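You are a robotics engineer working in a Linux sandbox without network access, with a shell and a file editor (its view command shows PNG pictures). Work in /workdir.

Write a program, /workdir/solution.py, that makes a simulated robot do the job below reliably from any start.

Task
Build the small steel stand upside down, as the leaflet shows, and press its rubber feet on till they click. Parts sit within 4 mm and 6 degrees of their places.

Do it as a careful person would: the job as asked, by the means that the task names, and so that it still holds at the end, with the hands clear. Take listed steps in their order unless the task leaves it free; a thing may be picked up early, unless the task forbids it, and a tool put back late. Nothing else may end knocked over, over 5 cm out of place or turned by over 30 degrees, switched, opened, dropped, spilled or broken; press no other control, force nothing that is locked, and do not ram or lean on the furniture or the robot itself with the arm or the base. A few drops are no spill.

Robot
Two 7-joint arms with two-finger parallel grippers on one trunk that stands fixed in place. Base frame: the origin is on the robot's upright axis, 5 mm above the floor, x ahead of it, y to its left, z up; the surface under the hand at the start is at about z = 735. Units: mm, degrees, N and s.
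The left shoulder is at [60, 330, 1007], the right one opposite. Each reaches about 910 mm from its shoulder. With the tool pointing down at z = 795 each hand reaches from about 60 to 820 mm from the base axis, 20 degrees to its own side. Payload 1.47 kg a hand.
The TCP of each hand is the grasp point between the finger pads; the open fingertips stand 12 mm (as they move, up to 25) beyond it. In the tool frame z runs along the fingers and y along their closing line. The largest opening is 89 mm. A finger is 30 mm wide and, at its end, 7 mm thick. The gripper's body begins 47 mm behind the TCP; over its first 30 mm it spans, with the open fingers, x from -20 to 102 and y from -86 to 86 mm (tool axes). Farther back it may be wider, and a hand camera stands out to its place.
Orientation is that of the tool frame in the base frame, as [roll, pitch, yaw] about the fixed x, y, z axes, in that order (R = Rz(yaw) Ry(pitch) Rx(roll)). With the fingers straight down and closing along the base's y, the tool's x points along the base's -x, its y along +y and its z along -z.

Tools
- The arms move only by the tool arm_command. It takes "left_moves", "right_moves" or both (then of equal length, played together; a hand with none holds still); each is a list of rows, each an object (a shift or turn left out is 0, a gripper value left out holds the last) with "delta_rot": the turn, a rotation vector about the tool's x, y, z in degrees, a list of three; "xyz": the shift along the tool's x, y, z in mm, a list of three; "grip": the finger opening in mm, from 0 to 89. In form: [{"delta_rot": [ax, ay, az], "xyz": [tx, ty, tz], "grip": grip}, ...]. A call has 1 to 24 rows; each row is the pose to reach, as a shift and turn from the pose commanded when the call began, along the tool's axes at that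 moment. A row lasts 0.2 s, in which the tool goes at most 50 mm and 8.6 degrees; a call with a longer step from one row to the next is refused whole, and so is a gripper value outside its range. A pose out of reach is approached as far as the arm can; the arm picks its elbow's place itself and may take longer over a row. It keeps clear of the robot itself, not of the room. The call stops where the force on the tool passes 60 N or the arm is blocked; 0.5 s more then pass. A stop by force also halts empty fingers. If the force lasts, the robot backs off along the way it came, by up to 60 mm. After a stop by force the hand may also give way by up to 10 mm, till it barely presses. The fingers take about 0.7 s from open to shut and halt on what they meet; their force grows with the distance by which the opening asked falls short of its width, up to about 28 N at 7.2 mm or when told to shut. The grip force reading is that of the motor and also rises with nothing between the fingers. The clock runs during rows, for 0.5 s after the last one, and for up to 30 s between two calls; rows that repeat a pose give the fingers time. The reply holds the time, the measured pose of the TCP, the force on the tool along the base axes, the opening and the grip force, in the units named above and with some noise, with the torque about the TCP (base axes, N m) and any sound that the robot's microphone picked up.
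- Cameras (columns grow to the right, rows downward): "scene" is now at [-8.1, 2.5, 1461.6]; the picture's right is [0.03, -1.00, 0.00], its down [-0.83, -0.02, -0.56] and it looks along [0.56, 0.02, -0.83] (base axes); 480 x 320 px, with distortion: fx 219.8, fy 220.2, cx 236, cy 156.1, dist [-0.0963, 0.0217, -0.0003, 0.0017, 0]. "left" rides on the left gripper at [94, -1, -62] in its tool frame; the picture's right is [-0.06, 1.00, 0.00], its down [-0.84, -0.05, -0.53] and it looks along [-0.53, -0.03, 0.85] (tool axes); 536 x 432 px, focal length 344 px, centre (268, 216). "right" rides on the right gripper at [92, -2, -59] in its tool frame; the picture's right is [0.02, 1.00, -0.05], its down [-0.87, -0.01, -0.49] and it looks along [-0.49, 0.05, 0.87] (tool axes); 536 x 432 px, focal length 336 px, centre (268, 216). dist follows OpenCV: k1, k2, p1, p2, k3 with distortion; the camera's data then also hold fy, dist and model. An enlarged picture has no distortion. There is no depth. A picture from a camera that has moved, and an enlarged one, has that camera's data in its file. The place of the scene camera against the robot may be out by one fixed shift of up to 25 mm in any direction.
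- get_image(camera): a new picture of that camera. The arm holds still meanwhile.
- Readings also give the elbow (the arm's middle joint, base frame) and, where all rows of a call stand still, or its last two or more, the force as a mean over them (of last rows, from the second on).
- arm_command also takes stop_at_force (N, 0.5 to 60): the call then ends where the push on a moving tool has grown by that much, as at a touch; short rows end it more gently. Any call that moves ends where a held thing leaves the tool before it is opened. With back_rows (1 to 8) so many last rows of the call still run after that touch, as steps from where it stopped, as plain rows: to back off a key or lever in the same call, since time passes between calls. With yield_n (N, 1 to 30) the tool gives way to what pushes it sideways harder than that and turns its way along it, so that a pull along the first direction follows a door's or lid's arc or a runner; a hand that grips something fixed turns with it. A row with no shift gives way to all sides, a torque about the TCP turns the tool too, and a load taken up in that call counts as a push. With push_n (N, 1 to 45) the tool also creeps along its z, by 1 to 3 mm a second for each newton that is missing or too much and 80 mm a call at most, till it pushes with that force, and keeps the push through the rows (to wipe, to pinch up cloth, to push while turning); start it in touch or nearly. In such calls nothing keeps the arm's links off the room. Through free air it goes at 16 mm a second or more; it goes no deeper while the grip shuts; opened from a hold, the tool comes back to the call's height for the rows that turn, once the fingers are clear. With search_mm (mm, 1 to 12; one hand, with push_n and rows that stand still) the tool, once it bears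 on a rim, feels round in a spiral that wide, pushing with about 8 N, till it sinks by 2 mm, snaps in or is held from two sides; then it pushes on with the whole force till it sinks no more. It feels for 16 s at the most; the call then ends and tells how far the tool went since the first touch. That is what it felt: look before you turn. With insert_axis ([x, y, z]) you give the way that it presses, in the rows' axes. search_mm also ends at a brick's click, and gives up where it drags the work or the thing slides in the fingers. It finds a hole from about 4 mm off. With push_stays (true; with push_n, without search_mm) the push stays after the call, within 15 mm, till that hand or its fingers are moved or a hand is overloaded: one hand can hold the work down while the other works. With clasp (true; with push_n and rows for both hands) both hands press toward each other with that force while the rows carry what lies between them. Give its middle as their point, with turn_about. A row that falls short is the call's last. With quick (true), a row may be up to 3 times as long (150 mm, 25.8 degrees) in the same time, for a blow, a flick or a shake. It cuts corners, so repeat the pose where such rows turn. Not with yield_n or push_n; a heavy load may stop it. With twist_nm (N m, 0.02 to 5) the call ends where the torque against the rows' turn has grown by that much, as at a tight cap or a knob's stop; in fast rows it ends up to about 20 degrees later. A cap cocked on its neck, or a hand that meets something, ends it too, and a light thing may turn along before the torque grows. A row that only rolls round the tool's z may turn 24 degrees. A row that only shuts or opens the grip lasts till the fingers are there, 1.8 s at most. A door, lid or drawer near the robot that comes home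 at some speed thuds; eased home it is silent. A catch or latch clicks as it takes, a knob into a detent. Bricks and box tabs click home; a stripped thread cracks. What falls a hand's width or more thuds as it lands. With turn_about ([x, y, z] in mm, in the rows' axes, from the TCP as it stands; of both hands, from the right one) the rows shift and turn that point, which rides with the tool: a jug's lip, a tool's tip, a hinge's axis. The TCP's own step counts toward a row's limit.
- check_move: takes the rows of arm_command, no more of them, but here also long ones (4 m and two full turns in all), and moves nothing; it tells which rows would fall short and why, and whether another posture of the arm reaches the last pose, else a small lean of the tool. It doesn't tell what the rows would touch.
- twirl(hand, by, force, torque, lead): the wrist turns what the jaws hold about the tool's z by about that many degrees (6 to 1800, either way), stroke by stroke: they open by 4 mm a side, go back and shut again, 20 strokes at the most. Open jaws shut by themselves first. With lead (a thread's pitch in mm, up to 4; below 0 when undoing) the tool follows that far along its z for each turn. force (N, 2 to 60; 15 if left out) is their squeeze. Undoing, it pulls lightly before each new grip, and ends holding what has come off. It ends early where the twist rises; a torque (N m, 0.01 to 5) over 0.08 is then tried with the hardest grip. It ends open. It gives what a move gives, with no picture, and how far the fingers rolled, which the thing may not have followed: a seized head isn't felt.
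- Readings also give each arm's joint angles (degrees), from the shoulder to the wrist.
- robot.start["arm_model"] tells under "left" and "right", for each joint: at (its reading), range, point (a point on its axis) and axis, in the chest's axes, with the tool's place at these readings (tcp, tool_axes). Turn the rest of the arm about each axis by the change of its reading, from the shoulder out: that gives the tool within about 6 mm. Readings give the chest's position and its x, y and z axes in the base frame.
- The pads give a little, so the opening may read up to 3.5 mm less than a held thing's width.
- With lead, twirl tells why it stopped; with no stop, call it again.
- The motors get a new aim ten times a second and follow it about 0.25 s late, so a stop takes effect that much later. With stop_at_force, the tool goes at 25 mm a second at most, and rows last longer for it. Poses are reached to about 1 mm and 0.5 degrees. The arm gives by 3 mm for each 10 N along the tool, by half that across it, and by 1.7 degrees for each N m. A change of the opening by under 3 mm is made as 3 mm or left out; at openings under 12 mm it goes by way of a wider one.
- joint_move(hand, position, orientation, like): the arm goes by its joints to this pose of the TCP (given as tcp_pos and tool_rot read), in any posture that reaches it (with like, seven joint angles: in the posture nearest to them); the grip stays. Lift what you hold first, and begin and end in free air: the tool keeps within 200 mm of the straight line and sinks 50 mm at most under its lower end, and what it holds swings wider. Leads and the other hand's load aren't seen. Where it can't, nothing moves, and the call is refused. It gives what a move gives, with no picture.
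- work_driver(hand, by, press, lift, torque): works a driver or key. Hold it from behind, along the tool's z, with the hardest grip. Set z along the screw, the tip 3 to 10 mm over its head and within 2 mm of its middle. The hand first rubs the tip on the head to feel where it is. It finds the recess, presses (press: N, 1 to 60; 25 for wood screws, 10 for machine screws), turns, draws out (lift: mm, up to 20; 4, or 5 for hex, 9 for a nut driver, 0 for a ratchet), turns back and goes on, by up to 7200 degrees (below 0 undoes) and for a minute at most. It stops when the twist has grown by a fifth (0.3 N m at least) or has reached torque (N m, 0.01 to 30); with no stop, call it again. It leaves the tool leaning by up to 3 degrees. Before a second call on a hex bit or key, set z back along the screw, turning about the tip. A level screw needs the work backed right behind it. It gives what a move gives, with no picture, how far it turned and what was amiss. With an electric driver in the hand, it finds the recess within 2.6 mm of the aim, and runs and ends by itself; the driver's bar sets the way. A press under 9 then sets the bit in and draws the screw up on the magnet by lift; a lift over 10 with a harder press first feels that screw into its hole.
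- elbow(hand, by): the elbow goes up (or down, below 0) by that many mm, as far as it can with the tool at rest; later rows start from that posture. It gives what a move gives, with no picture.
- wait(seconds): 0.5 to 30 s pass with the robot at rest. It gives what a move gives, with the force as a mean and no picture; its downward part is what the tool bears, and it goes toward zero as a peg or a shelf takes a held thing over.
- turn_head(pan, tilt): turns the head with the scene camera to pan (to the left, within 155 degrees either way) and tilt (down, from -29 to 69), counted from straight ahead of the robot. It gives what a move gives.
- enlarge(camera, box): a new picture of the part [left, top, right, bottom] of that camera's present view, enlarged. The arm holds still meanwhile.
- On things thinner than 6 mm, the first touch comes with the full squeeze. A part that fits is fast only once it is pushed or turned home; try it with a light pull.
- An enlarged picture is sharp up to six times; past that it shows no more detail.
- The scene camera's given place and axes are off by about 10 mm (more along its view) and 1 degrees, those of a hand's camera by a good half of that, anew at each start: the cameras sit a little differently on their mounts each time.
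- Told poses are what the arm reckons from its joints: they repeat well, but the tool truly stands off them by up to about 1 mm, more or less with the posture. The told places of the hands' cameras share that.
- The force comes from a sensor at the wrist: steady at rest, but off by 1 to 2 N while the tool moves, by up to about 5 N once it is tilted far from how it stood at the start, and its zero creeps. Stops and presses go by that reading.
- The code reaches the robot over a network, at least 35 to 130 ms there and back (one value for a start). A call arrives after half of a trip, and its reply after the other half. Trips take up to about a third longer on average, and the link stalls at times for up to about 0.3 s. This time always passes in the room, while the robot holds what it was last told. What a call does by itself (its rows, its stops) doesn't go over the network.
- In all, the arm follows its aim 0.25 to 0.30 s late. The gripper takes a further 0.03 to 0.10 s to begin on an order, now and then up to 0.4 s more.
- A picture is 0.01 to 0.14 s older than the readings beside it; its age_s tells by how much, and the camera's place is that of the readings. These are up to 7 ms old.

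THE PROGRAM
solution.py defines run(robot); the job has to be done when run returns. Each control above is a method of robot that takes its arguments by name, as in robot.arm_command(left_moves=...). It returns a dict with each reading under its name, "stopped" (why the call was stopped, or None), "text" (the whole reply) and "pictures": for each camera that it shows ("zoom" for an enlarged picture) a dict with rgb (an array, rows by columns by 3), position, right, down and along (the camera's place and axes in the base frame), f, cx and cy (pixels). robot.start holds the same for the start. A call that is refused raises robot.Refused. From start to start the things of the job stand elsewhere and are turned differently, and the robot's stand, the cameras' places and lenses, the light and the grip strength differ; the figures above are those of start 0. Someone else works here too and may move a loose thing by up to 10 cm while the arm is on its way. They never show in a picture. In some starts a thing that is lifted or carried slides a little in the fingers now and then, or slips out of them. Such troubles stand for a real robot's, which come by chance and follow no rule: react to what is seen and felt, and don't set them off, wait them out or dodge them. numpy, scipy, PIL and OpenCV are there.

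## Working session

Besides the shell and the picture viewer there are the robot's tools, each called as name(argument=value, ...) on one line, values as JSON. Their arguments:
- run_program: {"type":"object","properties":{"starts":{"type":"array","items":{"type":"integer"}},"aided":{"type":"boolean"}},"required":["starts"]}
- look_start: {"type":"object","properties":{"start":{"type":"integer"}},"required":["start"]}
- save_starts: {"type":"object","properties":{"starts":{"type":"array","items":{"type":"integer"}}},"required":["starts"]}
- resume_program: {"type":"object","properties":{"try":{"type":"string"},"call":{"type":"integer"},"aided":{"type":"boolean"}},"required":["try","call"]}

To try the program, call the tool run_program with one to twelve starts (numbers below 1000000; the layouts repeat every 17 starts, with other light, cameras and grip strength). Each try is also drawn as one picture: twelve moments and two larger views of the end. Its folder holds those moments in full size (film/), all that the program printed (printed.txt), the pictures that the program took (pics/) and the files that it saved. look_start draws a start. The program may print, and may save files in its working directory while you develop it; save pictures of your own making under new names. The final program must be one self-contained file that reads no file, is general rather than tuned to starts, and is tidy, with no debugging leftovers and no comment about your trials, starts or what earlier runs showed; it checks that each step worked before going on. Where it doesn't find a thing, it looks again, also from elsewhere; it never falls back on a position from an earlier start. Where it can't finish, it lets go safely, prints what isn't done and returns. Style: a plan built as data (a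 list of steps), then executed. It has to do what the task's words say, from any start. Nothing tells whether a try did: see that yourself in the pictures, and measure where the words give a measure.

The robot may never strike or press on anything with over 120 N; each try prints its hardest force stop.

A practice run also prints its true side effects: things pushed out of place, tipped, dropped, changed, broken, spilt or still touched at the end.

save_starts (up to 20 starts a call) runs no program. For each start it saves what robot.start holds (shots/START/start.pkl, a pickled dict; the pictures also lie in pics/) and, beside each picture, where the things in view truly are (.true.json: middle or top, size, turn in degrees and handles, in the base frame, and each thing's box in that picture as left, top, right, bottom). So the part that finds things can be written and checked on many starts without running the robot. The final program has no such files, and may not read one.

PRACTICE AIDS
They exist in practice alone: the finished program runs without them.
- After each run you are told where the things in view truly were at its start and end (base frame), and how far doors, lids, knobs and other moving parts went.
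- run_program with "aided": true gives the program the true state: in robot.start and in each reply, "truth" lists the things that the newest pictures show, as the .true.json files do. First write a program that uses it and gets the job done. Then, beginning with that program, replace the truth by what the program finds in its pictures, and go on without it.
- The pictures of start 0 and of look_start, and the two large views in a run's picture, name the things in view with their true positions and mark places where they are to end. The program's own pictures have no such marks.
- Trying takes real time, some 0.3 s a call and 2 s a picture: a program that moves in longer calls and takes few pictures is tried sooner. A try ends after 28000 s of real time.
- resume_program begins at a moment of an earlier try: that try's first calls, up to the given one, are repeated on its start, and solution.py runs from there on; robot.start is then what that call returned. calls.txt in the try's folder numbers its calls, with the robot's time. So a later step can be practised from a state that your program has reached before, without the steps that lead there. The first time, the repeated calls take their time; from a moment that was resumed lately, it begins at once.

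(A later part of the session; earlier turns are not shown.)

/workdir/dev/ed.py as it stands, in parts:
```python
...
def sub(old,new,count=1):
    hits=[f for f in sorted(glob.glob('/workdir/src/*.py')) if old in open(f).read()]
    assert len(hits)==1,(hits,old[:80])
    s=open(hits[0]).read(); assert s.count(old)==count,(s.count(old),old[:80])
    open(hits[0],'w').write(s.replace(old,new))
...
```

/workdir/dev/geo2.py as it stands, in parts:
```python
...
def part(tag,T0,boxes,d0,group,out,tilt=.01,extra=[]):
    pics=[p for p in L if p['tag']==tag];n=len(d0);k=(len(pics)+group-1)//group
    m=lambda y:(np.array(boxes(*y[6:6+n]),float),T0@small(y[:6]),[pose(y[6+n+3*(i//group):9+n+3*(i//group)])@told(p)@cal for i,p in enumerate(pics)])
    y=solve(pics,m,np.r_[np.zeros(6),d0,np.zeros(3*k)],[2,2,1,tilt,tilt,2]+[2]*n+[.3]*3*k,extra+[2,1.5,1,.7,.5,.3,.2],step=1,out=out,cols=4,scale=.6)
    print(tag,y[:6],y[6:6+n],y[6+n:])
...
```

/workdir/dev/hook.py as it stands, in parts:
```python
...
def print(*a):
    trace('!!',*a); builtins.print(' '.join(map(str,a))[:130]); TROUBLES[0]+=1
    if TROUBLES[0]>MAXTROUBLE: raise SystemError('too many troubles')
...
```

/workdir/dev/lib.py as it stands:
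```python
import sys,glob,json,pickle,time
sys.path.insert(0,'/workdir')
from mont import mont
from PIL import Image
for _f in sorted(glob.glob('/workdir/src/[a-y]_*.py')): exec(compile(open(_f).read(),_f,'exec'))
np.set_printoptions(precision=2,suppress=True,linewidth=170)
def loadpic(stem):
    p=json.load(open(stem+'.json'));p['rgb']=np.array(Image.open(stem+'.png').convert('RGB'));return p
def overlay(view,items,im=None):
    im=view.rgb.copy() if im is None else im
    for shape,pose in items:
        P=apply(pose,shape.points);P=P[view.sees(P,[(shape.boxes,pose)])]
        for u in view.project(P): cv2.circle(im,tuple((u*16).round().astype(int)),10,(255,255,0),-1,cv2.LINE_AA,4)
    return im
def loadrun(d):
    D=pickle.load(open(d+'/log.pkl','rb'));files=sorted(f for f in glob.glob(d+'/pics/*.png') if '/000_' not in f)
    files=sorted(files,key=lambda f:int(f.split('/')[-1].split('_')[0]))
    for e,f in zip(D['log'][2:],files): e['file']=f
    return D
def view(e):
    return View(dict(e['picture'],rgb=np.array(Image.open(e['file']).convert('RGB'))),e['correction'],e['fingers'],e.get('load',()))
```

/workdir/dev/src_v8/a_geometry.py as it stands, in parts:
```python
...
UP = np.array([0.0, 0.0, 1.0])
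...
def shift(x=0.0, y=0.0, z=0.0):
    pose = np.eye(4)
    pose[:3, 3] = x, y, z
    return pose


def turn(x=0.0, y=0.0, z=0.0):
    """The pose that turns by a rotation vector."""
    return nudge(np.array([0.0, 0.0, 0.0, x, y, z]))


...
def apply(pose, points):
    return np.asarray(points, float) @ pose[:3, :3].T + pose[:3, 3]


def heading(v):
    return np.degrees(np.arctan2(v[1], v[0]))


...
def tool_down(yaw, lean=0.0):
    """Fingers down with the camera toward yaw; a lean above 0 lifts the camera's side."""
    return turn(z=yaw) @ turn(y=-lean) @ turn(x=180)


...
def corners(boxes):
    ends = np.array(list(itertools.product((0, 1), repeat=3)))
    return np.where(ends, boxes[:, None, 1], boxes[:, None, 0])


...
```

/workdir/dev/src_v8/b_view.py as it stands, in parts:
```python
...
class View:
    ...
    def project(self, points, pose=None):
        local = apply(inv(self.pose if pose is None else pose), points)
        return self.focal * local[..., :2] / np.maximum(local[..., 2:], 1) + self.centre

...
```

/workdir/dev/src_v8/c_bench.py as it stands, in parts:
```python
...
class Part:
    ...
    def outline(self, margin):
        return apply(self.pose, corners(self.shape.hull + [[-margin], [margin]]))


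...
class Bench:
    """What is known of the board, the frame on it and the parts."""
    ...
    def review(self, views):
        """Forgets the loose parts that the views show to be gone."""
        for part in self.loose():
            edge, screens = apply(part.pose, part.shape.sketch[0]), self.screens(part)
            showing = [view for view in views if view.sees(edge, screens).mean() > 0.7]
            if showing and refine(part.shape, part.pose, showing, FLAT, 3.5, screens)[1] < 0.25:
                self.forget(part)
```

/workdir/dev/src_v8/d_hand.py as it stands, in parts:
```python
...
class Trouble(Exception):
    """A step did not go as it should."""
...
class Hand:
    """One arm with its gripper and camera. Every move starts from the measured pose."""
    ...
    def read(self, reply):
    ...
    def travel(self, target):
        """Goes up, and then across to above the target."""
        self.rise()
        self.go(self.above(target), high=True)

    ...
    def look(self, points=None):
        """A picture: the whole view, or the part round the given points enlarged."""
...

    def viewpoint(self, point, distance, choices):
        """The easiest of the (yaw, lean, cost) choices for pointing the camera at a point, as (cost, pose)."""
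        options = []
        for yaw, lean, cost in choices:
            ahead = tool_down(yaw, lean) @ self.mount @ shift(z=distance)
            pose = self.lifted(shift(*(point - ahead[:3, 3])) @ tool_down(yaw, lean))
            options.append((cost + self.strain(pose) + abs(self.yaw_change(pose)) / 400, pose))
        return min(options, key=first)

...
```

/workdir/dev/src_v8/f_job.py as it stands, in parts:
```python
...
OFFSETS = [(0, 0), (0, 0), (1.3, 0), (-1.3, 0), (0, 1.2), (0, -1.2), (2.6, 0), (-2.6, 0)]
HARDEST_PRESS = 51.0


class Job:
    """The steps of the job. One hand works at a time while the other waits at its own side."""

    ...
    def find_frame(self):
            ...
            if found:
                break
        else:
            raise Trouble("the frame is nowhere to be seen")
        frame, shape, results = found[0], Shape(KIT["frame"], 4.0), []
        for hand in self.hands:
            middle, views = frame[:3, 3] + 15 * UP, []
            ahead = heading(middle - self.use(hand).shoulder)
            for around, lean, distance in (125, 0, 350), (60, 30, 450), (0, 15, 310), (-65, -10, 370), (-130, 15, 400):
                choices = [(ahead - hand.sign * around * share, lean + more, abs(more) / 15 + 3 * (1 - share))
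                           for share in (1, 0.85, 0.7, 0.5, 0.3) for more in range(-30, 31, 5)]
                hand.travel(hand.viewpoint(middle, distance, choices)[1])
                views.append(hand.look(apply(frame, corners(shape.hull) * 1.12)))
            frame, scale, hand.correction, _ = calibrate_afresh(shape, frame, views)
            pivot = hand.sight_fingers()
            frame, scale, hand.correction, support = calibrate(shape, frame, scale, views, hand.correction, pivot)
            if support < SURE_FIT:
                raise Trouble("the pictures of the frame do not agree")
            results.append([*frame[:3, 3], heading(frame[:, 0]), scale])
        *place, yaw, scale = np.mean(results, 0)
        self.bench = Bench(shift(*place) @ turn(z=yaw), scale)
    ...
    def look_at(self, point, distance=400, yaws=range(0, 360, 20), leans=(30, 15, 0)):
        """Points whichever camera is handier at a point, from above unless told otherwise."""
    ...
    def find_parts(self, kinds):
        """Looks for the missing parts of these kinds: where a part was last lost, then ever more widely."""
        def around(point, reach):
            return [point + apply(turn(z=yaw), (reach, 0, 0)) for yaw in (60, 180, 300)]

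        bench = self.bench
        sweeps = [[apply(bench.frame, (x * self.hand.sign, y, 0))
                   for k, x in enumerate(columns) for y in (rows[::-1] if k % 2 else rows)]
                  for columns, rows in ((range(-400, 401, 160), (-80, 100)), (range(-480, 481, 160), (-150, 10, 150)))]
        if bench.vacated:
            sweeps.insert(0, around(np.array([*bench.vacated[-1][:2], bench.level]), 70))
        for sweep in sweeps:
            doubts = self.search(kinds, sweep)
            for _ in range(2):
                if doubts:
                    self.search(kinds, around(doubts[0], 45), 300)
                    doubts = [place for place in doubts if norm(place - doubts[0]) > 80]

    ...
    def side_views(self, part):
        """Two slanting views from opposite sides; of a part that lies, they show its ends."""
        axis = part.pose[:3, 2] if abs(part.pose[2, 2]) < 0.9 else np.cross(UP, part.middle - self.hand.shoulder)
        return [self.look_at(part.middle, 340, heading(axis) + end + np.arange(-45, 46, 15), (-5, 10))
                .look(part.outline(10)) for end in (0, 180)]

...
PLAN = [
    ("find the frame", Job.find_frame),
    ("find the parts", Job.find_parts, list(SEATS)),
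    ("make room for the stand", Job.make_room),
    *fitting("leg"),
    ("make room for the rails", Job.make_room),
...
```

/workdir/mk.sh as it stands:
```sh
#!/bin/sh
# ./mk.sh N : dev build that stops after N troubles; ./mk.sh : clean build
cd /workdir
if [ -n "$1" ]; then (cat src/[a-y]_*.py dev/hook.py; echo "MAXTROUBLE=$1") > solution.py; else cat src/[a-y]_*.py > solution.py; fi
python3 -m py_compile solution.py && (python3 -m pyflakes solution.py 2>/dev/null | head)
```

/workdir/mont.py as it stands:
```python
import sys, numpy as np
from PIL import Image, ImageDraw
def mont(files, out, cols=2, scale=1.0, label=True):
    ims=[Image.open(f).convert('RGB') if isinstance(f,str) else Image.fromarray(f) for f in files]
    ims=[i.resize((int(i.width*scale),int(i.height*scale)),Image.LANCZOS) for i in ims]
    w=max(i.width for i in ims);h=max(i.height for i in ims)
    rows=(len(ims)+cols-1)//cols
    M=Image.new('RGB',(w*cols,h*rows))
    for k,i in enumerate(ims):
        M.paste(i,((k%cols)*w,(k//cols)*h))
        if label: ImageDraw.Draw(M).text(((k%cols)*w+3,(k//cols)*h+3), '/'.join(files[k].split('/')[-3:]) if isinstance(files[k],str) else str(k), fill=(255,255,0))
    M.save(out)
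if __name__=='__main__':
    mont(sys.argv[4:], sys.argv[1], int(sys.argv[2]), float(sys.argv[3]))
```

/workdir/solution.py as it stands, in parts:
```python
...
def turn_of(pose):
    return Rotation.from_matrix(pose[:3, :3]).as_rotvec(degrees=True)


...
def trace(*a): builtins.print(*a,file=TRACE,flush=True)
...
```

View /tmp/m.png

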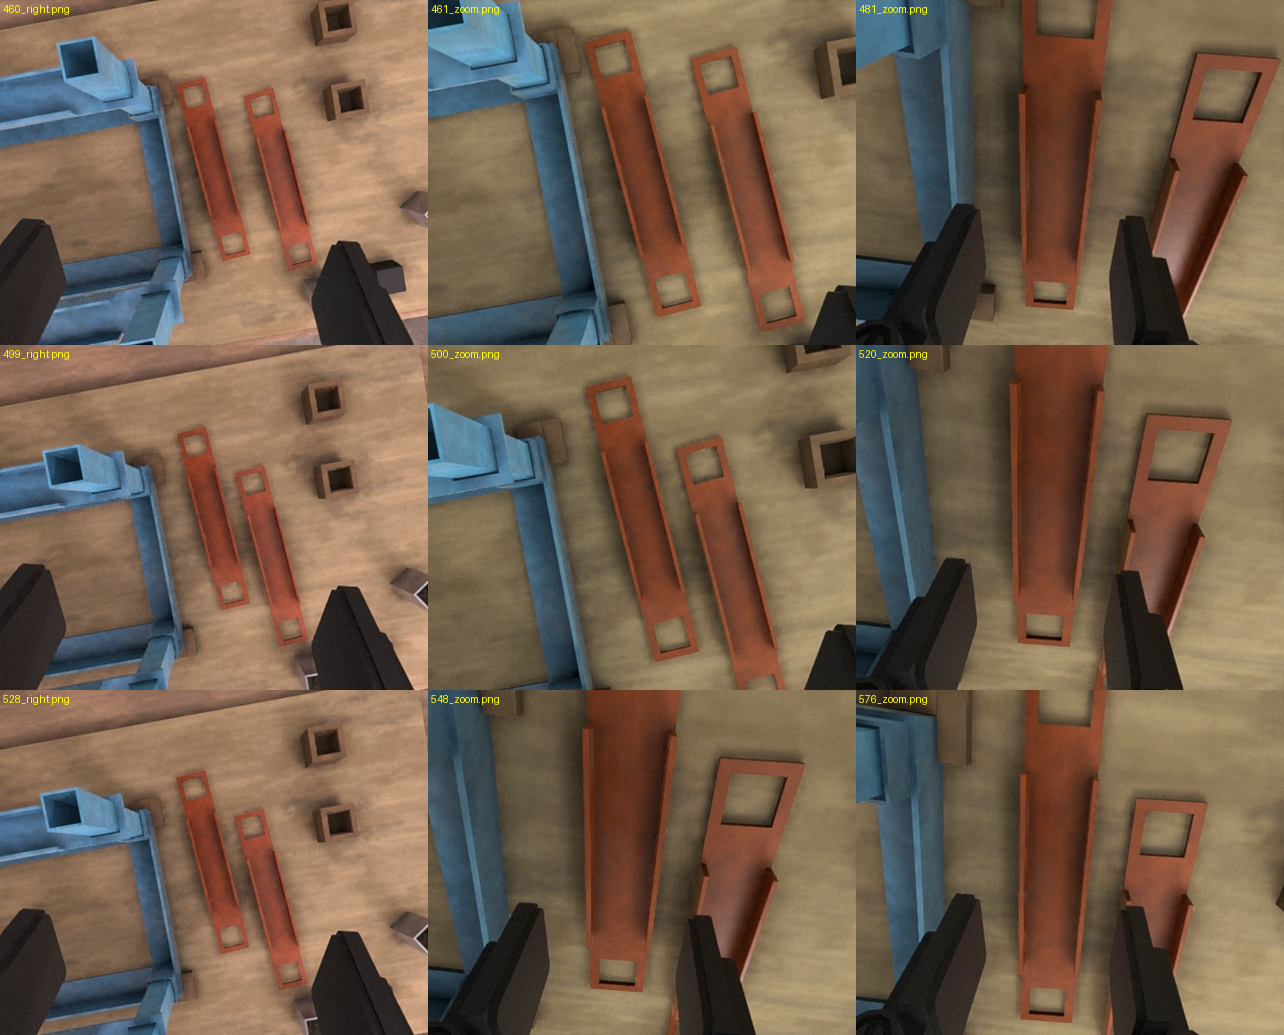

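```bash
cd /workdir; cat dev/ed.py; python3 - <<'E'
exec(open('dev/ed.py').read())
sub('''    def viewpoint(self, point, distance, choices):
        """The easiest of the (yaw, lean, cost) choices for pointing the camera at a point, as (cost, pose)."""
        options = []
        for yaw, lean, cost in choices:
            ahead = tool_down(yaw, lean) @ self.mount @ shift(z=distance)
''','''    def viewpoint(self, point, distance, choices, aside=0):
        """The easiest of the (yaw, lean, cost) choices for pointing the camera at or past a point, as (cost, pose)."""
        options = []
        for yaw, lean, cost in choices:
            ahead = tool_down(yaw, lean) @ self.mount @ shift(aside, 0, distance)
''')
sub('''            for around, lean, distance in (125, 0, 350), (60, 30, 450), (0, 15, 310), (-65, -10, 370), (-130, 15, 400):
''','''            for around, lean, distance, aside in FRAME_VIEWS:
''')
sub('''                hand.travel(hand.viewpoint(middle, distance, choices)[1])
                views.append(hand.look(apply(frame''','''                hand.travel(hand.viewpoint(middle, distance, choices, aside * hand.sign)[1])
                views.append(hand.look(apply(frame''')
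sub('''HARDEST_PRESS = 51.0
''','''HARDEST_PRESS = 51.0
# Views as (side, lean, distance, offset). Those with the frame off centre tell how the camera is rolled.
FRAME_VIEWS = [(125, 0, 350, 0), (60, 30, 450, 0), (15, 20, 420, 160), (0, 15, 310, 0), (-15, 20, 420, -160),
               (-65, -10, 370, 0), (-130, 15, 400, 0)]
''')
sub('''        bench = self.bench
        hand = self.look_at(part.middle, 300)
        missing = bench.missing()
        bench.review([hand.look()])
        if bench.missing() != missing or part not in bench.parts:
            self.find_parts(set(bench.missing()) - set(missing))
            raise Trouble("a part was not where it had been")
        views = [hand.look(part.outline(10)), *self.side_views(part)]
''','''        bench, missing = self.bench, set(self.bench.missing())
        hand = self.look_at(part.middle, 300)
        bench.review([hand.look()])
        if gone := set(bench.missing()) - missing:
            self.find_parts(gone)
            hand = self.look_at(part.middle, 300)
        if part not in bench.parts:
            raise Trouble(f"the {part.kind} was not where it had been")
        views = [hand.look(part.outline(10)), *self.side_views(part)]
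''')
E
cd dev; cat > t38.py <<'E'
from lib import *
class R: pass
r=R(); r.start=pickle.load(open(sorted(glob.glob('../shots/*/start.pkl'))[0],'rb'))
for F in [(406,-109,758,-90),(408,-40,756,-90),(602,-39,759,-94),(559,-103,748,-96),(576,-11,752,-89),(463,-49,747,-83)]:
    b=Bench(shift(*F[:3])@turn(z=F[3]),0.97); middle=np.array(F[:3])+15*UP
    for side in 'right','left':
        hand=Hand(r,side); ahead=heading(middle-hand.shoulder); out=[]
        for around,lean,distance,aside in eval(sys.argv[1]):
            choices=[(ahead-hand.sign*around*share,lean+more,abs(more)/15+3*(1-share)) for share in (1,.85,.7,.5,.3) for more in range(-30,31,5)]
            c,p=hand.viewpoint(middle,distance,choices,aside*hand.sign)
            px=hand.lens.project(apply(b.frame,corners(b.shapes['frame'].hull)),p@hand.mount).reshape(-1,2)
            out.append(f"{c:.1f} {p[:3,3].round().astype(int)} x{px[:,0].min():.0f}-{px[:,0].max():.0f}")
        print(F[:2],side[0],' | '.join(out))
E
python3 t38.py "[(15,20,420,160),(-15,20,420,-160),(15,20,420,-160),(-15,20,420,160)]"
```

```text
import glob
def sub(old,new,count=1):
    hits=[f for f in sorted(glob.glob('/workdir/src/*.py')) if old in open(f).read()]
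    assert len(hits)==1,(hits,old[:80])
    s=open(hits[0]).read(); assert s.count(old)==count,(s.count(old),old[:80])
    open(hits[0],'w').write(s.replace(old,new))
def between(a,b,new):
    hits=[f for f in sorted(glob.glob('/workdir/src/*.py')) if a in open(f).read()]
    assert len(hits)==1,(hits,a[:80])
    s=open(hits[0]).read(); assert s.count(a)==1,a
    i=s.index(a); j=s.index(b,i+1) if b else len(s)
    open(hits[0],'w').write(s[:i]+new+s[j:])
(406, -109) r 0.3 [ 512 -199 1108] x-5-263 | 0.4 [ 356   65 1090] x277-528 | 0.3 [ 276   17 1090] x272-525 | 0.4 [ 452 -240 1108] x10-257
(406, -109) l 0.8 [ 551  -79 1096] x290-533 | 2.4 [ 244 -206 1081] x-4-264 | 1.5 [ 250 -188 1089] x27-244 | 0.5 [ 517  -11 1096] x271-544
(408, -40) r 0.3 [ 524 -116 1106] x-3-259 | 0.6 [ 336  126 1088] x273-531 | 0.4 [ 263   68 1088] x276-520 | 0.4 [ 471 -164 1106] x3-262
(408, -40) l 0.6 [ 550    2 1094] x285-538 | 1.4 [ 326 -194 1087] x-5-264 | 1.0 [ 259 -132 1087] x20-249 | 0.5 [ 510   67 1094] x271-542
(602, -39) r 0.8 [ 679 -157 1108] x-4-263 | 1.2 [ 538  132 1090] x278-525 | 0.5 [ 481   96 1091] x272-525 | 0.4 [ 638 -173 1109] x10-257
(602, -39) l 1.4 [ 694   76 1097] x273-543 | 2.0 [ 503 -189 1088] x2-258 | 1.2 [ 477 -161 1090] x2-262 | 0.8 [ 678   88 1097] x278-529
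(559, -103) r 0.4 [ 651 -207 1098] x-5-264 | 0.5 [ 534   76 1080] x279-527 | 0.4 [ 448   40 1080] x272-527 | 0.4 [ 587 -239 1098] x12-255
(559, -103) l 1.4 [ 664    0 1086] x276-540 | 2.8 [ 395 -217 1064] x5-260 | 1.7 [ 405 -187 1079] x4-260 | 0.8 [ 649   14 1086] x275-533
(576, -11) r 0.7 [ 660 -124 1101] x-4-264 | 1.3 [ 502  156 1083] x279-524 | 0.6 [ 447  116 1084] x272-526 | 0.4 [ 621 -142 1102] x12-255
(576, -11) l 1.1 [ 686   84 1091] x275-542 | 1.6 [ 505 -171 1083] x-3-260 | 0.9 [ 453 -135 1083] x6-260 | 0.5 [ 650  117 1090] x275-533
(463, -49) r 0.3 [ 572 -135 1097] x-5-264 | 0.6 [ 406  123 1079] x281-526 | 0.4 [ 328   71 1079] x271-528 | 0.4 [ 515 -178 1097] x15-253
(463, -49) l 0.7 [ 602    2 1085] x288-535 | 1.6 [ 390 -208 1078] x-4-264 | 1.1 [ 320 -150 1078] x25-245 | 0.5 [ 558   64 1085] x271-543
```

```bash
cd /workdir; grep -n "FRAME_VIEWS" -A1 src/f_job.py | head; python3 - <<'E'
exec(open('dev/ed.py').read())
sub('(15, 20, 420, 160), (0, 15, 310, 0), (-15, 20, 420, -160),','(15, 20, 420, -150), (0, 15, 310, 0), (-15, 20, 420, 150),')
E
./mk.sh 3; cat >> solution.py <<'E'
del PLAN[1:]
_cal=calibrate
def calibrate(shape,pose,scale,views,C,pivot=None):
    o=_cal(shape,pose,scale,views,C,pivot)
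    if pivot is not None:
        p=_cal(shape,pose,scale,[views[k] for k in (0,1,3,5,6)],C,pivot)
        for n,q in ('new',o),('old',p): trace('CAL',n,q[0][:3,3],round(heading(q[0][:,0]),2),round(q[1],4),q[2][:3,3],turn_of(q[2]),round(q[3],3))
    return o
E
```

```text
14:FRAME_VIEWS = [(125, 0, 350, 0), (60, 30, 450, 0), (15, 20, 420, 160), (0, 15, 310, 0), (-15, 20, 420, -160),
15-               (-65, -10, 370, 0), (-130, 15, 400, 0)]
--
60:            for around, lean, distance, aside in FRAME_VIEWS:
61-                choices = [(ahead - hand.sign * around * share, lean + more, abs(more) / 15 + 3 * (1 - share))
```

run_program(starts=[153,136,0,126,143,128,111])

```text
start 153: the program ran to its end; ended at 81 s after 55 calls; force stops 0; side effects: none; picture: runs/040_start153/film.png
truly, at the start (base frame, mm): stand leg middle [476.0, 253.0, 827.0], turned 97.0 degrees; square sleeve middle [620.0, 58.0, 766.0], turned 97.0 degrees; stand leg middle [544.0, -341.0, 827.0], turned 97.0 degrees; square sleeve middle [636.0, -199.0, 766.0], turned -162.0 degrees; stand leg middle [620.0, -332.0, 827.0], turned 97.0 degrees; square sleeve middle [361.0, -294.0, 766.0], turned 81.0 degrees; stand leg middle [551.0, 261.0, 827.0], turned 97.0 degrees; square sleeve middle [267.0, 248.0, 766.0], turned -166.0 degrees; long rail middle [429.0, 120.0, 753.0], turned 14.0 degrees; long rail middle [441.0, 178.0, 753.0], turned -165.0 degrees; short rail middle [504.0, -247.0, 753.0], turned 32.0 degrees; short rail middle [301.0, -140.0, 753.0], turned -84.0 degrees; rubber foot middle [431.0, 309.0, 756.0], turned 108.0 degrees; rubber foot middle [335.0, -396.0, 756.0], turned 90.0 degrees; rubber foot middle [599.0, -381.0, 756.0], turned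 -70.0 degrees; rubber foot middle [367.0, 278.0, 756.0], turned -152.0 degrees
truly, at the end (base frame, mm): stand leg middle [476.0, 253.0, 827.0], turned 97.0 degrees; square sleeve middle [620.0, 58.0, 766.0], turned 97.0 degrees; stand leg middle [544.0, -341.0, 827.0], turned 97.0 degrees; square sleeve middle [636.0, -199.0, 766.0], turned -162.0 degrees; stand leg middle [620.0, -332.0, 827.0], turned 97.0 degrees; square sleeve middle [361.0, -294.0, 766.0], turned 81.0 degrees; stand leg middle [551.0, 261.0, 827.0], turned 97.0 degrees; square sleeve middle [267.0, 248.0, 766.0], turned -166.0 degrees; long rail middle [429.0, 120.0, 753.0], turned 14.0 degrees; long rail middle [441.0, 178.0, 753.0], turned -165.0 degrees; short rail middle [504.0, -247.0, 753.0], turned 32.0 degrees; short rail middle [301.0, -140.0, 753.0], turned -84.0 degrees; rubber foot middle [431.0, 309.0, 756.0], turned 108.0 degrees; rubber foot middle [335.0, -396.0, 756.0], turned 90.0 degrees; rubber foot middle [599.0, -381.0, 756.0], turned -70.0 degrees; rubber foot middle [367.0, 278.0, 756.0], turned -152.0 degrees
The stand is built and its feet are pressed on.

start 136: the program ran to its end; ended at 81 s after 56 calls; force stops 0; side effects: none; picture: runs/040_start136/film.png
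truly, at the start (base frame, mm): stand leg middle [476.0, 253.0, 827.0], turned 97.0 degrees; square sleeve middle [620.0, 58.0, 766.0], turned 97.0 degrees; stand leg middle [544.0, -341.0, 827.0], turned 97.0 degrees; square sleeve middle [636.0, -199.0, 766.0], turned -162.0 degrees; stand leg middle [620.0, -332.0, 827.0], turned 97.0 degrees; square sleeve middle [361.0, -294.0, 766.0], turned 81.0 degrees; stand leg middle [551.0, 261.0, 827.0], turned 97.0 degrees; square sleeve middle [267.0, 248.0, 766.0], turned -166.0 degrees; long rail middle [429.0, 120.0, 753.0], turned 14.0 degrees; long rail middle [441.0, 178.0, 753.0], turned -165.0 degrees; short rail middle [504.0, -247.0, 753.0], turned 32.0 degrees; short rail middle [301.0, -140.0, 753.0], turned -84.0 degrees; rubber foot middle [431.0, 309.0, 756.0], turned 108.0 degrees; rubber foot middle [335.0, -396.0, 756.0], turned 90.0 degrees; rubber foot middle [599.0, -381.0, 756.0], turned -70.0 degrees; rubber foot middle [367.0, 278.0, 756.0], turned -152.0 degrees
truly, at the end (base frame, mm): stand leg middle [476.0, 253.0, 827.0], turned 97.0 degrees; square sleeve middle [620.0, 58.0, 766.0], turned 97.0 degrees; stand leg middle [544.0, -341.0, 827.0], turned 97.0 degrees; square sleeve middle [636.0, -199.0, 766.0], turned -162.0 degrees; stand leg middle [620.0, -332.0, 827.0], turned 97.0 degrees; square sleeve middle [361.0, -294.0, 766.0], turned 81.0 degrees; stand leg middle [551.0, 261.0, 827.0], turned 97.0 degrees; square sleeve middle [267.0, 248.0, 766.0], turned -166.0 degrees; long rail middle [429.0, 120.0, 753.0], turned 14.0 degrees; long rail middle [441.0, 178.0, 753.0], turned -165.0 degrees; short rail middle [504.0, -247.0, 753.0], turned 32.0 degrees; short rail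 middle [301.0, -140.0, 753.0], turned -84.0 degrees; rubber foot middle [431.0, 309.0, 756.0], turned 108.0 degrees; rubber foot middle [335.0, -396.0, 756.0], turned 90.0 degrees; rubber foot middle [599.0, -381.0, 756.0], turned -70.0 degrees; rubber foot middle [367.0, 278.0, 756.0], turned -152.0 degrees
The stand is built and its feet are pressed on.

start 0: the program ran to its end; ended at 84 s after 58 calls; force stops 0; side effects: none; picture: runs/040_start0/film.png
truly, at the start (base frame, mm): stand leg middle [476.0, 253.0, 827.0], turned 97.0 degrees; square sleeve middle [620.0, 58.0, 766.0], turned 97.0 degrees; stand leg middle [544.0, -341.0, 827.0], turned 97.0 degrees; square sleeve middle [636.0, -199.0, 766.0], turned -162.0 degrees; stand leg middle [620.0, -332.0, 827.0], turned 97.0 degrees; square sleeve middle [361.0, -294.0, 766.0], turned 81.0 degrees; stand leg middle [551.0, 261.0, 827.0], turned 97.0 degrees; square sleeve middle [267.0, 248.0, 766.0], turned -166.0 degrees; long rail middle [429.0, 120.0, 753.0], turned 14.0 degrees; long rail middle [441.0, 178.0, 753.0], turned -165.0 degrees; short rail middle [504.0, -247.0, 753.0], turned 32.0 degrees; short rail middle [301.0, -140.0, 753.0], turned -84.0 degrees; rubber foot middle [431.0, 309.0, 756.0], turned 108.0 degrees; rubber foot middle [335.0, -396.0, 756.0], turned 90.0 degrees; rubber foot middle [367.0, 278.0, 756.0], turned -152.0 degrees; stand frame middle [463.0, -49.0, 765.0], turned -83.0 degrees
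truly, at the end (base frame, mm): stand leg middle [476.0, 253.0, 827.0], turned 97.0 degrees; square sleeve middle [620.0, 58.0, 766.0], turned 97.0 degrees; stand leg middle [544.0, -341.0, 827.0], turned 97.0 degrees; square sleeve middle [636.0, -199.0, 766.0], turned -162.0 degrees; stand leg middle [620.0, -332.0, 827.0], turned 97.0 degrees; square sleeve middle [361.0, -294.0, 766.0], turned 81.0 degrees; stand leg middle [551.0, 261.0, 827.0], turned 97.0 degrees; square sleeve middle [267.0, 248.0, 766.0], turned -166.0 degrees; long rail middle [429.0, 120.0, 753.0], turned 14.0 degrees; long rail middle [441.0, 178.0, 753.0], turned -165.0 degrees; short rail middle [504.0, -247.0, 753.0], turned 32.0 degrees; short rail middle [301.0, -140.0, 753.0], turned -84.0 degrees; rubber foot middle [431.0, 309.0, 756.0], turned 108.0 degrees; rubber foot middle [335.0, -396.0, 756.0], turned 90.0 degrees; rubber foot middle [367.0, 278.0, 756.0], turned -152.0 degrees; stand frame middle [463.0, -49.0, 765.0], turned -83.0 degrees
The stand is built and its feet are pressed on.

start 126: the program ran to its end; ended at 86 s after 59 calls; force stops 0; side effects: none; picture: runs/040_start126/film.png
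truly, at the start (base frame, mm): stand leg middle [451.0, 253.0, 835.0], turned 90.0 degrees; square sleeve middle [281.0, 187.0, 775.0], turned -158.0 degrees; stand leg middle [455.0, -334.0, 835.0], turned 90.0 degrees; square sleeve middle [626.0, -306.0, 757.0], turned 172.0 degrees; stand leg middle [530.0, -333.0, 835.0], turned 4.0 degrees; square sleeve middle [300.0, -253.0, 775.0], turned 178.0 degrees; stand leg middle [524.0, 225.0, 835.0], turned 78.0 degrees; square sleeve middle [375.0, 405.0, 764.0], turned -102.0 degrees; long rail middle [430.0, 138.0, 762.0], turned 172.0 degrees; long rail middle [232.0, 182.0, 762.0], turned -88.0 degrees; short rail middle [593.0, -396.0, 762.0], turned -1.0 degrees; short rail middle [609.0, -252.0, 760.0], turned -176.0 degrees; rubber foot middle [492.0, 338.0, 765.0], turned -26.0 degrees; rubber foot middle [260.0, -64.0, 765.0], turned 38.0 degrees; rubber foot middle [405.0, -437.0, 765.0], turned 58.0 degrees; rubber foot middle [423.0, 379.0, 758.0], turned -68.0 degrees
truly, at the end (base frame, mm): stand leg middle [451.0, 253.0, 835.0], turned 90.0 degrees; square sleeve middle [281.0, 187.0, 775.0], turned -158.0 degrees; stand leg middle [455.0, -334.0, 835.0], turned 90.0 degrees; square sleeve middle [626.0, -306.0, 757.0], turned 172.0 degrees; stand leg middle [530.0, -333.0, 835.0], turned 4.0 degrees; square sleeve middle [300.0, -253.0, 775.0], turned 178.0 degrees; stand leg middle [524.0, 225.0, 835.0], turned 78.0 degrees; square sleeve middle [375.0, 405.0, 764.0], turned -102.0 degrees; long rail middle [430.0, 138.0, 762.0], turned 172.0 degrees; long rail middle [232.0, 182.0, 762.0], turned -88.0 degrees; short rail middle [593.0, -396.0, 762.0], turned -1.0 degrees; short rail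 middle [609.0, -252.0, 760.0], turned -176.0 degrees; rubber foot middle [492.0, 338.0, 765.0], turned -26.0 degrees; rubber foot middle [260.0, -64.0, 765.0], turned 38.0 degrees; rubber foot middle [405.0, -437.0, 765.0], turned 58.0 degrees; rubber foot middle [423.0, 379.0, 758.0], turned -68.0 degrees
The stand is built and its feet are pressed on.

start 143: the program ran to its end; ended at 90 s after 59 calls; force stops 0; side effects: none; picture: runs/040_start143/film.png
truly, at the start (base frame, mm): stand leg middle [451.0, 253.0, 835.0], turned 90.0 degrees; square sleeve middle [281.0, 187.0, 775.0], turned -158.0 degrees; stand leg middle [455.0, -334.0, 835.0], turned 90.0 degrees; square sleeve middle [627.0, -307.0, 757.0], turned 162.0 degrees; stand leg middle [530.0, -333.0, 835.0], turned 4.0 degrees; square sleeve middle [300.0, -253.0, 775.0], turned 178.0 degrees; stand leg middle [524.0, 225.0, 835.0], turned 78.0 degrees; square sleeve middle [375.0, 405.0, 764.0], turned -102.0 degrees; long rail middle [430.0, 138.0, 762.0], turned 172.0 degrees; long rail middle [232.0, 182.0, 762.0], turned -88.0 degrees; short rail middle [593.0, -396.0, 762.0], turned -1.0 degrees; short rail middle [609.0, -252.0, 760.0], turned -176.0 degrees; rubber foot middle [492.0, 338.0, 765.0], turned -26.0 degrees; rubber foot middle [260.0, -64.0, 765.0], turned 38.0 degrees; rubber foot middle [405.0, -437.0, 765.0], turned 58.0 degrees; rubber foot middle [423.0, 380.0, 758.0], turned -70.0 degrees
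truly, at the end (base frame, mm): stand leg middle [451.0, 253.0, 835.0], turned 90.0 degrees; square sleeve middle [281.0, 187.0, 775.0], turned -158.0 degrees; stand leg middle [455.0, -334.0, 835.0], turned 90.0 degrees; square sleeve middle [627.0, -307.0, 757.0], turned 162.0 degrees; stand leg middle [530.0, -333.0, 835.0], turned 4.0 degrees; square sleeve middle [300.0, -253.0, 775.0], turned 178.0 degrees; stand leg middle [524.0, 225.0, 835.0], turned 78.0 degrees; square sleeve middle [375.0, 405.0, 764.0], turned -102.0 degrees; long rail middle [430.0, 138.0, 762.0], turned 172.0 degrees; long rail middle [232.0, 182.0, 762.0], turned -88.0 degrees; short rail middle [593.0, -396.0, 762.0], turned -1.0 degrees; short rail middle [609.0, -252.0, 760.0], turned -176.0 degrees; rubber foot middle [492.0, 338.0, 765.0], turned -26.0 degrees; rubber foot middle [260.0, -64.0, 765.0], turned 38.0 degrees; rubber foot middle [405.0, -437.0, 765.0], turned 58.0 degrees; rubber foot middle [423.0, 380.0, 758.0], turned -70.0 degrees
The stand is built and its feet are pressed on.

start 128: the program ran to its end; ended at 86 s after 58 calls; force stops 0; side effects: none; picture: runs/040_start128/film.png
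truly, at the start (base frame, mm): stand leg middle [667.0, 253.0, 839.0], turned 86.0 degrees; square sleeve middle [602.0, 409.0, 768.0], turned -74.0 degrees; stand leg middle [629.0, -338.0, 839.0], turned 86.0 degrees; square sleeve middle [719.0, -395.0, 779.0], turned 130.0 degrees; stand leg middle [704.0, -342.0, 839.0], turned 86.0 degrees; square sleeve middle [611.0, -420.0, 779.0], turned 137.0 degrees; stand leg middle [742.0, 248.0, 839.0], turned 86.0 degrees; square sleeve middle [723.0, 330.0, 779.0], turned -92.0 degrees; long rail middle [612.0, 134.0, 766.0], turned 176.0 degrees; long rail middle [627.0, 198.0, 766.0], turned -179.0 degrees; short rail middle [473.0, -483.0, 762.0], turned -89.0 degrees; short rail middle [735.0, -73.0, 766.0], turned -88.0 degrees; rubber foot middle [579.0, 290.0, 769.0], turned -161.0 degrees; rubber foot middle [422.0, -52.0, 769.0], turned 36.0 degrees; rubber foot middle [414.0, -238.0, 769.0], turned -128.0 degrees; rubber foot middle [674.0, 327.0, 769.0], turned 138.0 degrees
truly, at the end (base frame, mm): stand leg middle [667.0, 253.0, 839.0], turned 86.0 degrees; square sleeve middle [602.0, 409.0, 768.0], turned -74.0 degrees; stand leg middle [629.0, -338.0, 839.0], turned 86.0 degrees; square sleeve middle [719.0, -395.0, 779.0], turned 130.0 degrees; stand leg middle [704.0, -342.0, 839.0], turned 86.0 degrees; square sleeve middle [611.0, -420.0, 779.0], turned 137.0 degrees; stand leg middle [742.0, 248.0, 839.0], turned 86.0 degrees; square sleeve middle [723.0, 330.0, 779.0], turned -92.0 degrees; long rail middle [612.0, 134.0, 766.0], turned 176.0 degrees; long rail middle [627.0, 198.0, 766.0], turned -179.0 degrees; short rail middle [473.0, -483.0, 762.0], turned -89.0 degrees; short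 rail middle [735.0, -73.0, 766.0], turned -88.0 degrees; rubber foot middle [579.0, 290.0, 769.0], turned -161.0 degrees; rubber foot middle [422.0, -52.0, 769.0], turned 36.0 degrees; rubber foot middle [414.0, -238.0, 769.0], turned -128.0 degrees; rubber foot middle [674.0, 327.0, 769.0], turned 138.0 degrees
The stand is built and its feet are pressed on.

start 111: the program ran to its end; ended at 86 s after 57 calls; force stops 0; side effects: none; picture: runs/040_start111/film.png
truly, at the start (base frame, mm): stand leg middle [667.0, 253.0, 839.0], turned 86.0 degrees; square sleeve middle [602.0, 409.0, 768.0], turned -74.0 degrees; stand leg middle [629.0, -338.0, 839.0], turned 86.0 degrees; square sleeve middle [719.0, -395.0, 779.0], turned 130.0 degrees; stand leg middle [704.0, -342.0, 839.0], turned 86.0 degrees; square sleeve middle [611.0, -420.0, 779.0], turned 137.0 degrees; stand leg middle [742.0, 248.0, 839.0], turned 86.0 degrees; square sleeve middle [723.0, 330.0, 779.0], turned -92.0 degrees; long rail middle [612.0, 134.0, 766.0], turned 176.0 degrees; long rail middle [628.0, 198.0, 766.0], turned -179.0 degrees; short rail middle [473.0, -483.0, 762.0], turned -89.0 degrees; short rail middle [735.0, -73.0, 766.0], turned -88.0 degrees; rubber foot middle [579.0, 290.0, 769.0], turned -161.0 degrees; rubber foot middle [422.0, -52.0, 769.0], turned 36.0 degrees; rubber foot middle [414.0, -238.0, 769.0], turned -128.0 degrees; rubber foot middle [674.0, 327.0, 769.0], turned 138.0 degrees
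truly, at the end (base frame, mm): stand leg middle [667.0, 253.0, 839.0], turned 86.0 degrees; square sleeve middle [602.0, 409.0, 768.0], turned -74.0 degrees; stand leg middle [629.0, -338.0, 839.0], turned 86.0 degrees; square sleeve middle [719.0, -395.0, 779.0], turned 130.0 degrees; stand leg middle [704.0, -342.0, 839.0], turned 86.0 degrees; square sleeve middle [611.0, -420.0, 779.0], turned 137.0 degrees; stand leg middle [742.0, 248.0, 839.0], turned 86.0 degrees; square sleeve middle [723.0, 330.0, 779.0], turned -92.0 degrees; long rail middle [612.0, 134.0, 766.0], turned 176.0 degrees; long rail middle [628.0, 198.0, 766.0], turned -179.0 degrees; short rail middle [473.0, -483.0, 762.0], turned -89.0 degrees; short rail middle [735.0, -73.0, 766.0], turned -88.0 degrees; rubber foot middle [579.0, 290.0, 769.0], turned -161.0 degrees; rubber foot middle [422.0, -52.0, 769.0], turned 36.0 degrees; rubber foot middle [414.0, -238.0, 769.0], turned -128.0 degrees; rubber foot middle [674.0, 327.0, 769.0], turned 138.0 degrees
The stand is built and its feet are pressed on.
```

```bash
cd /workdir; for s in 153 136 0 126 143 128 111; do echo $s; grep -h "^CAL" runs/040_start$s/trace.txt; done
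```

```text
153
CAL new [463.13 -49.59 746.28] -83.42 0.9475 [ 3.88  2.38 -4.9 ] [-0.2  -0.53 -0.33] 0.822
CAL old [463.08 -49.58 746.29] -83.54 0.9476 [ 3.96  2.45 -4.9 ] [-0.18 -0.54 -0.21] 0.819
CAL new [463.12 -48.82 746.27] -83.38 0.9466 [-5.03 -1.75  0.15] [-0.12  0.19 -0.45] 0.765
CAL old [463.11 -48.71 747.08] -84.81 0.9451 [-3.53 -2.25  0.16] [-0.21 -0.07  0.95] 0.807
136
CAL new [464.17 -48.82 746.13] -83.39 0.9483 [ 1.81 -4.87 -4.05] [-0.57 -0.77  0.41] 0.833
CAL old [464.15 -48.93 746.87] -83.58 0.9473 [ 1.95 -5.   -4.02] [-0.62 -0.79  0.62] 0.811
CAL new [464.19 -48.8  746.56] -83.39 0.9461 [-0.94 -0.74 -1.49] [ 0.18  0.37 -0.52] 0.798
CAL old [464.18 -48.79 746.99] -83.56 0.9454 [-0.79 -0.79 -1.48] [ 0.16  0.34 -0.34] 0.798
0
CAL new [463.38 -48.65 746.58] -83.25 0.9469 [ 1.44 -1.35  5.83] [-0.35 -0.12 -0.24] 0.804
CAL old [463.33 -48.69 746.71] -83.69 0.9463 [ 1.88 -1.31  5.85] [-0.36 -0.21  0.18] 0.821
CAL new [463.27 -49.43 746.22] -83.45 0.9467 [ 4.99  0.01 -0.64] [0.19 0.05 0.1 ] 0.798
CAL old [463.27 -49.42 746.67] -83.23 0.9459 [ 4.79 -0.04 -0.62] [ 0.16  0.09 -0.11] 0.806
126
CAL new [408.09 -40.94 755.6 ] -89.68 0.9314 [ 1.04 -0.01  2.64] [-0.38  0.    0.36] 0.802
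CAL old [408.06 -40.97 756.06] -89.92 0.9304 [ 1.27 -0.03  2.66] [-0.39 -0.03  0.6 ] 0.817
CAL new [408.81 -40.33 754.52] -89.52 0.9315 [5.8  2.95 0.26] [-0.06  0.42  0.45] 0.753
CAL old [408.79 -40.23 754.4 ] -89.87 0.9313 [6.07 2.99 0.25] [-0.05  0.38  0.78] 0.761
143
CAL new [406.54 -40.86 755.52] -89.71 0.9306 [-5.96  0.47 -6.49] [-0.51 -0.07  0.12] 0.825
CAL old [406.53 -40.79 755.48] -89.95 0.9306 [-5.76  0.47 -6.5 ] [-0.51 -0.1   0.35] 0.844
CAL new [406.52 -40.24 756.25] -89.62 0.9288 [ 1.81 -6.99  6.21] [-0.72  0.16 -0.23] 0.796
CAL old [406.5  -40.25 756.55] -89.69 0.9282 [ 1.9  -7.03  6.23] [-0.74  0.14 -0.17] 0.812
128
CAL new [601.99 -39.44 759.26] -93.69 0.9395 [-1.41 -2.86 -4.52] [ 0.27 -0.6   0.01] 0.794
CAL old [601.94 -39.49 759.23] -93.38 0.9399 [-1.63 -2.86 -4.52] [ 0.27 -0.56 -0.32] 0.811
CAL new [601.43 -39.18 759.47] -93.69 0.9384 [ 6.07 -8.75  3.97] [ 0.1  -0.19 -0.18] 0.821
CAL old [601.44 -39.24 759.45] -93.46 0.9386 [ 5.9  -8.76  3.97] [ 0.11 -0.17 -0.41] 0.837
111
CAL new [602.06 -38.69 758.64] -93.69 0.9406 [0.99 0.67 0.74] [-0.27 -0.85 -0.44] 0.828
CAL old [602.05 -38.83 758.95] -93.22 0.9403 [0.57 0.68 0.75] [-0.28 -0.78 -0.92] 0.831
CAL new [601.04 -37.62 760.05] -93.6 0.9359 [ 0.95 -3.71  0.18] [ 0.23  0.52 -0.25] 0.839
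CAL old [601.02 -37.52 760.74] -93.87 0.9344 [ 1.28 -3.78  0.22] [0.19 0.47 0.02] 0.851
```

```bash
cd /workdir; ./mk.sh 14; awk 'length>120' src/*.py | wc -l
```

```text
0
```

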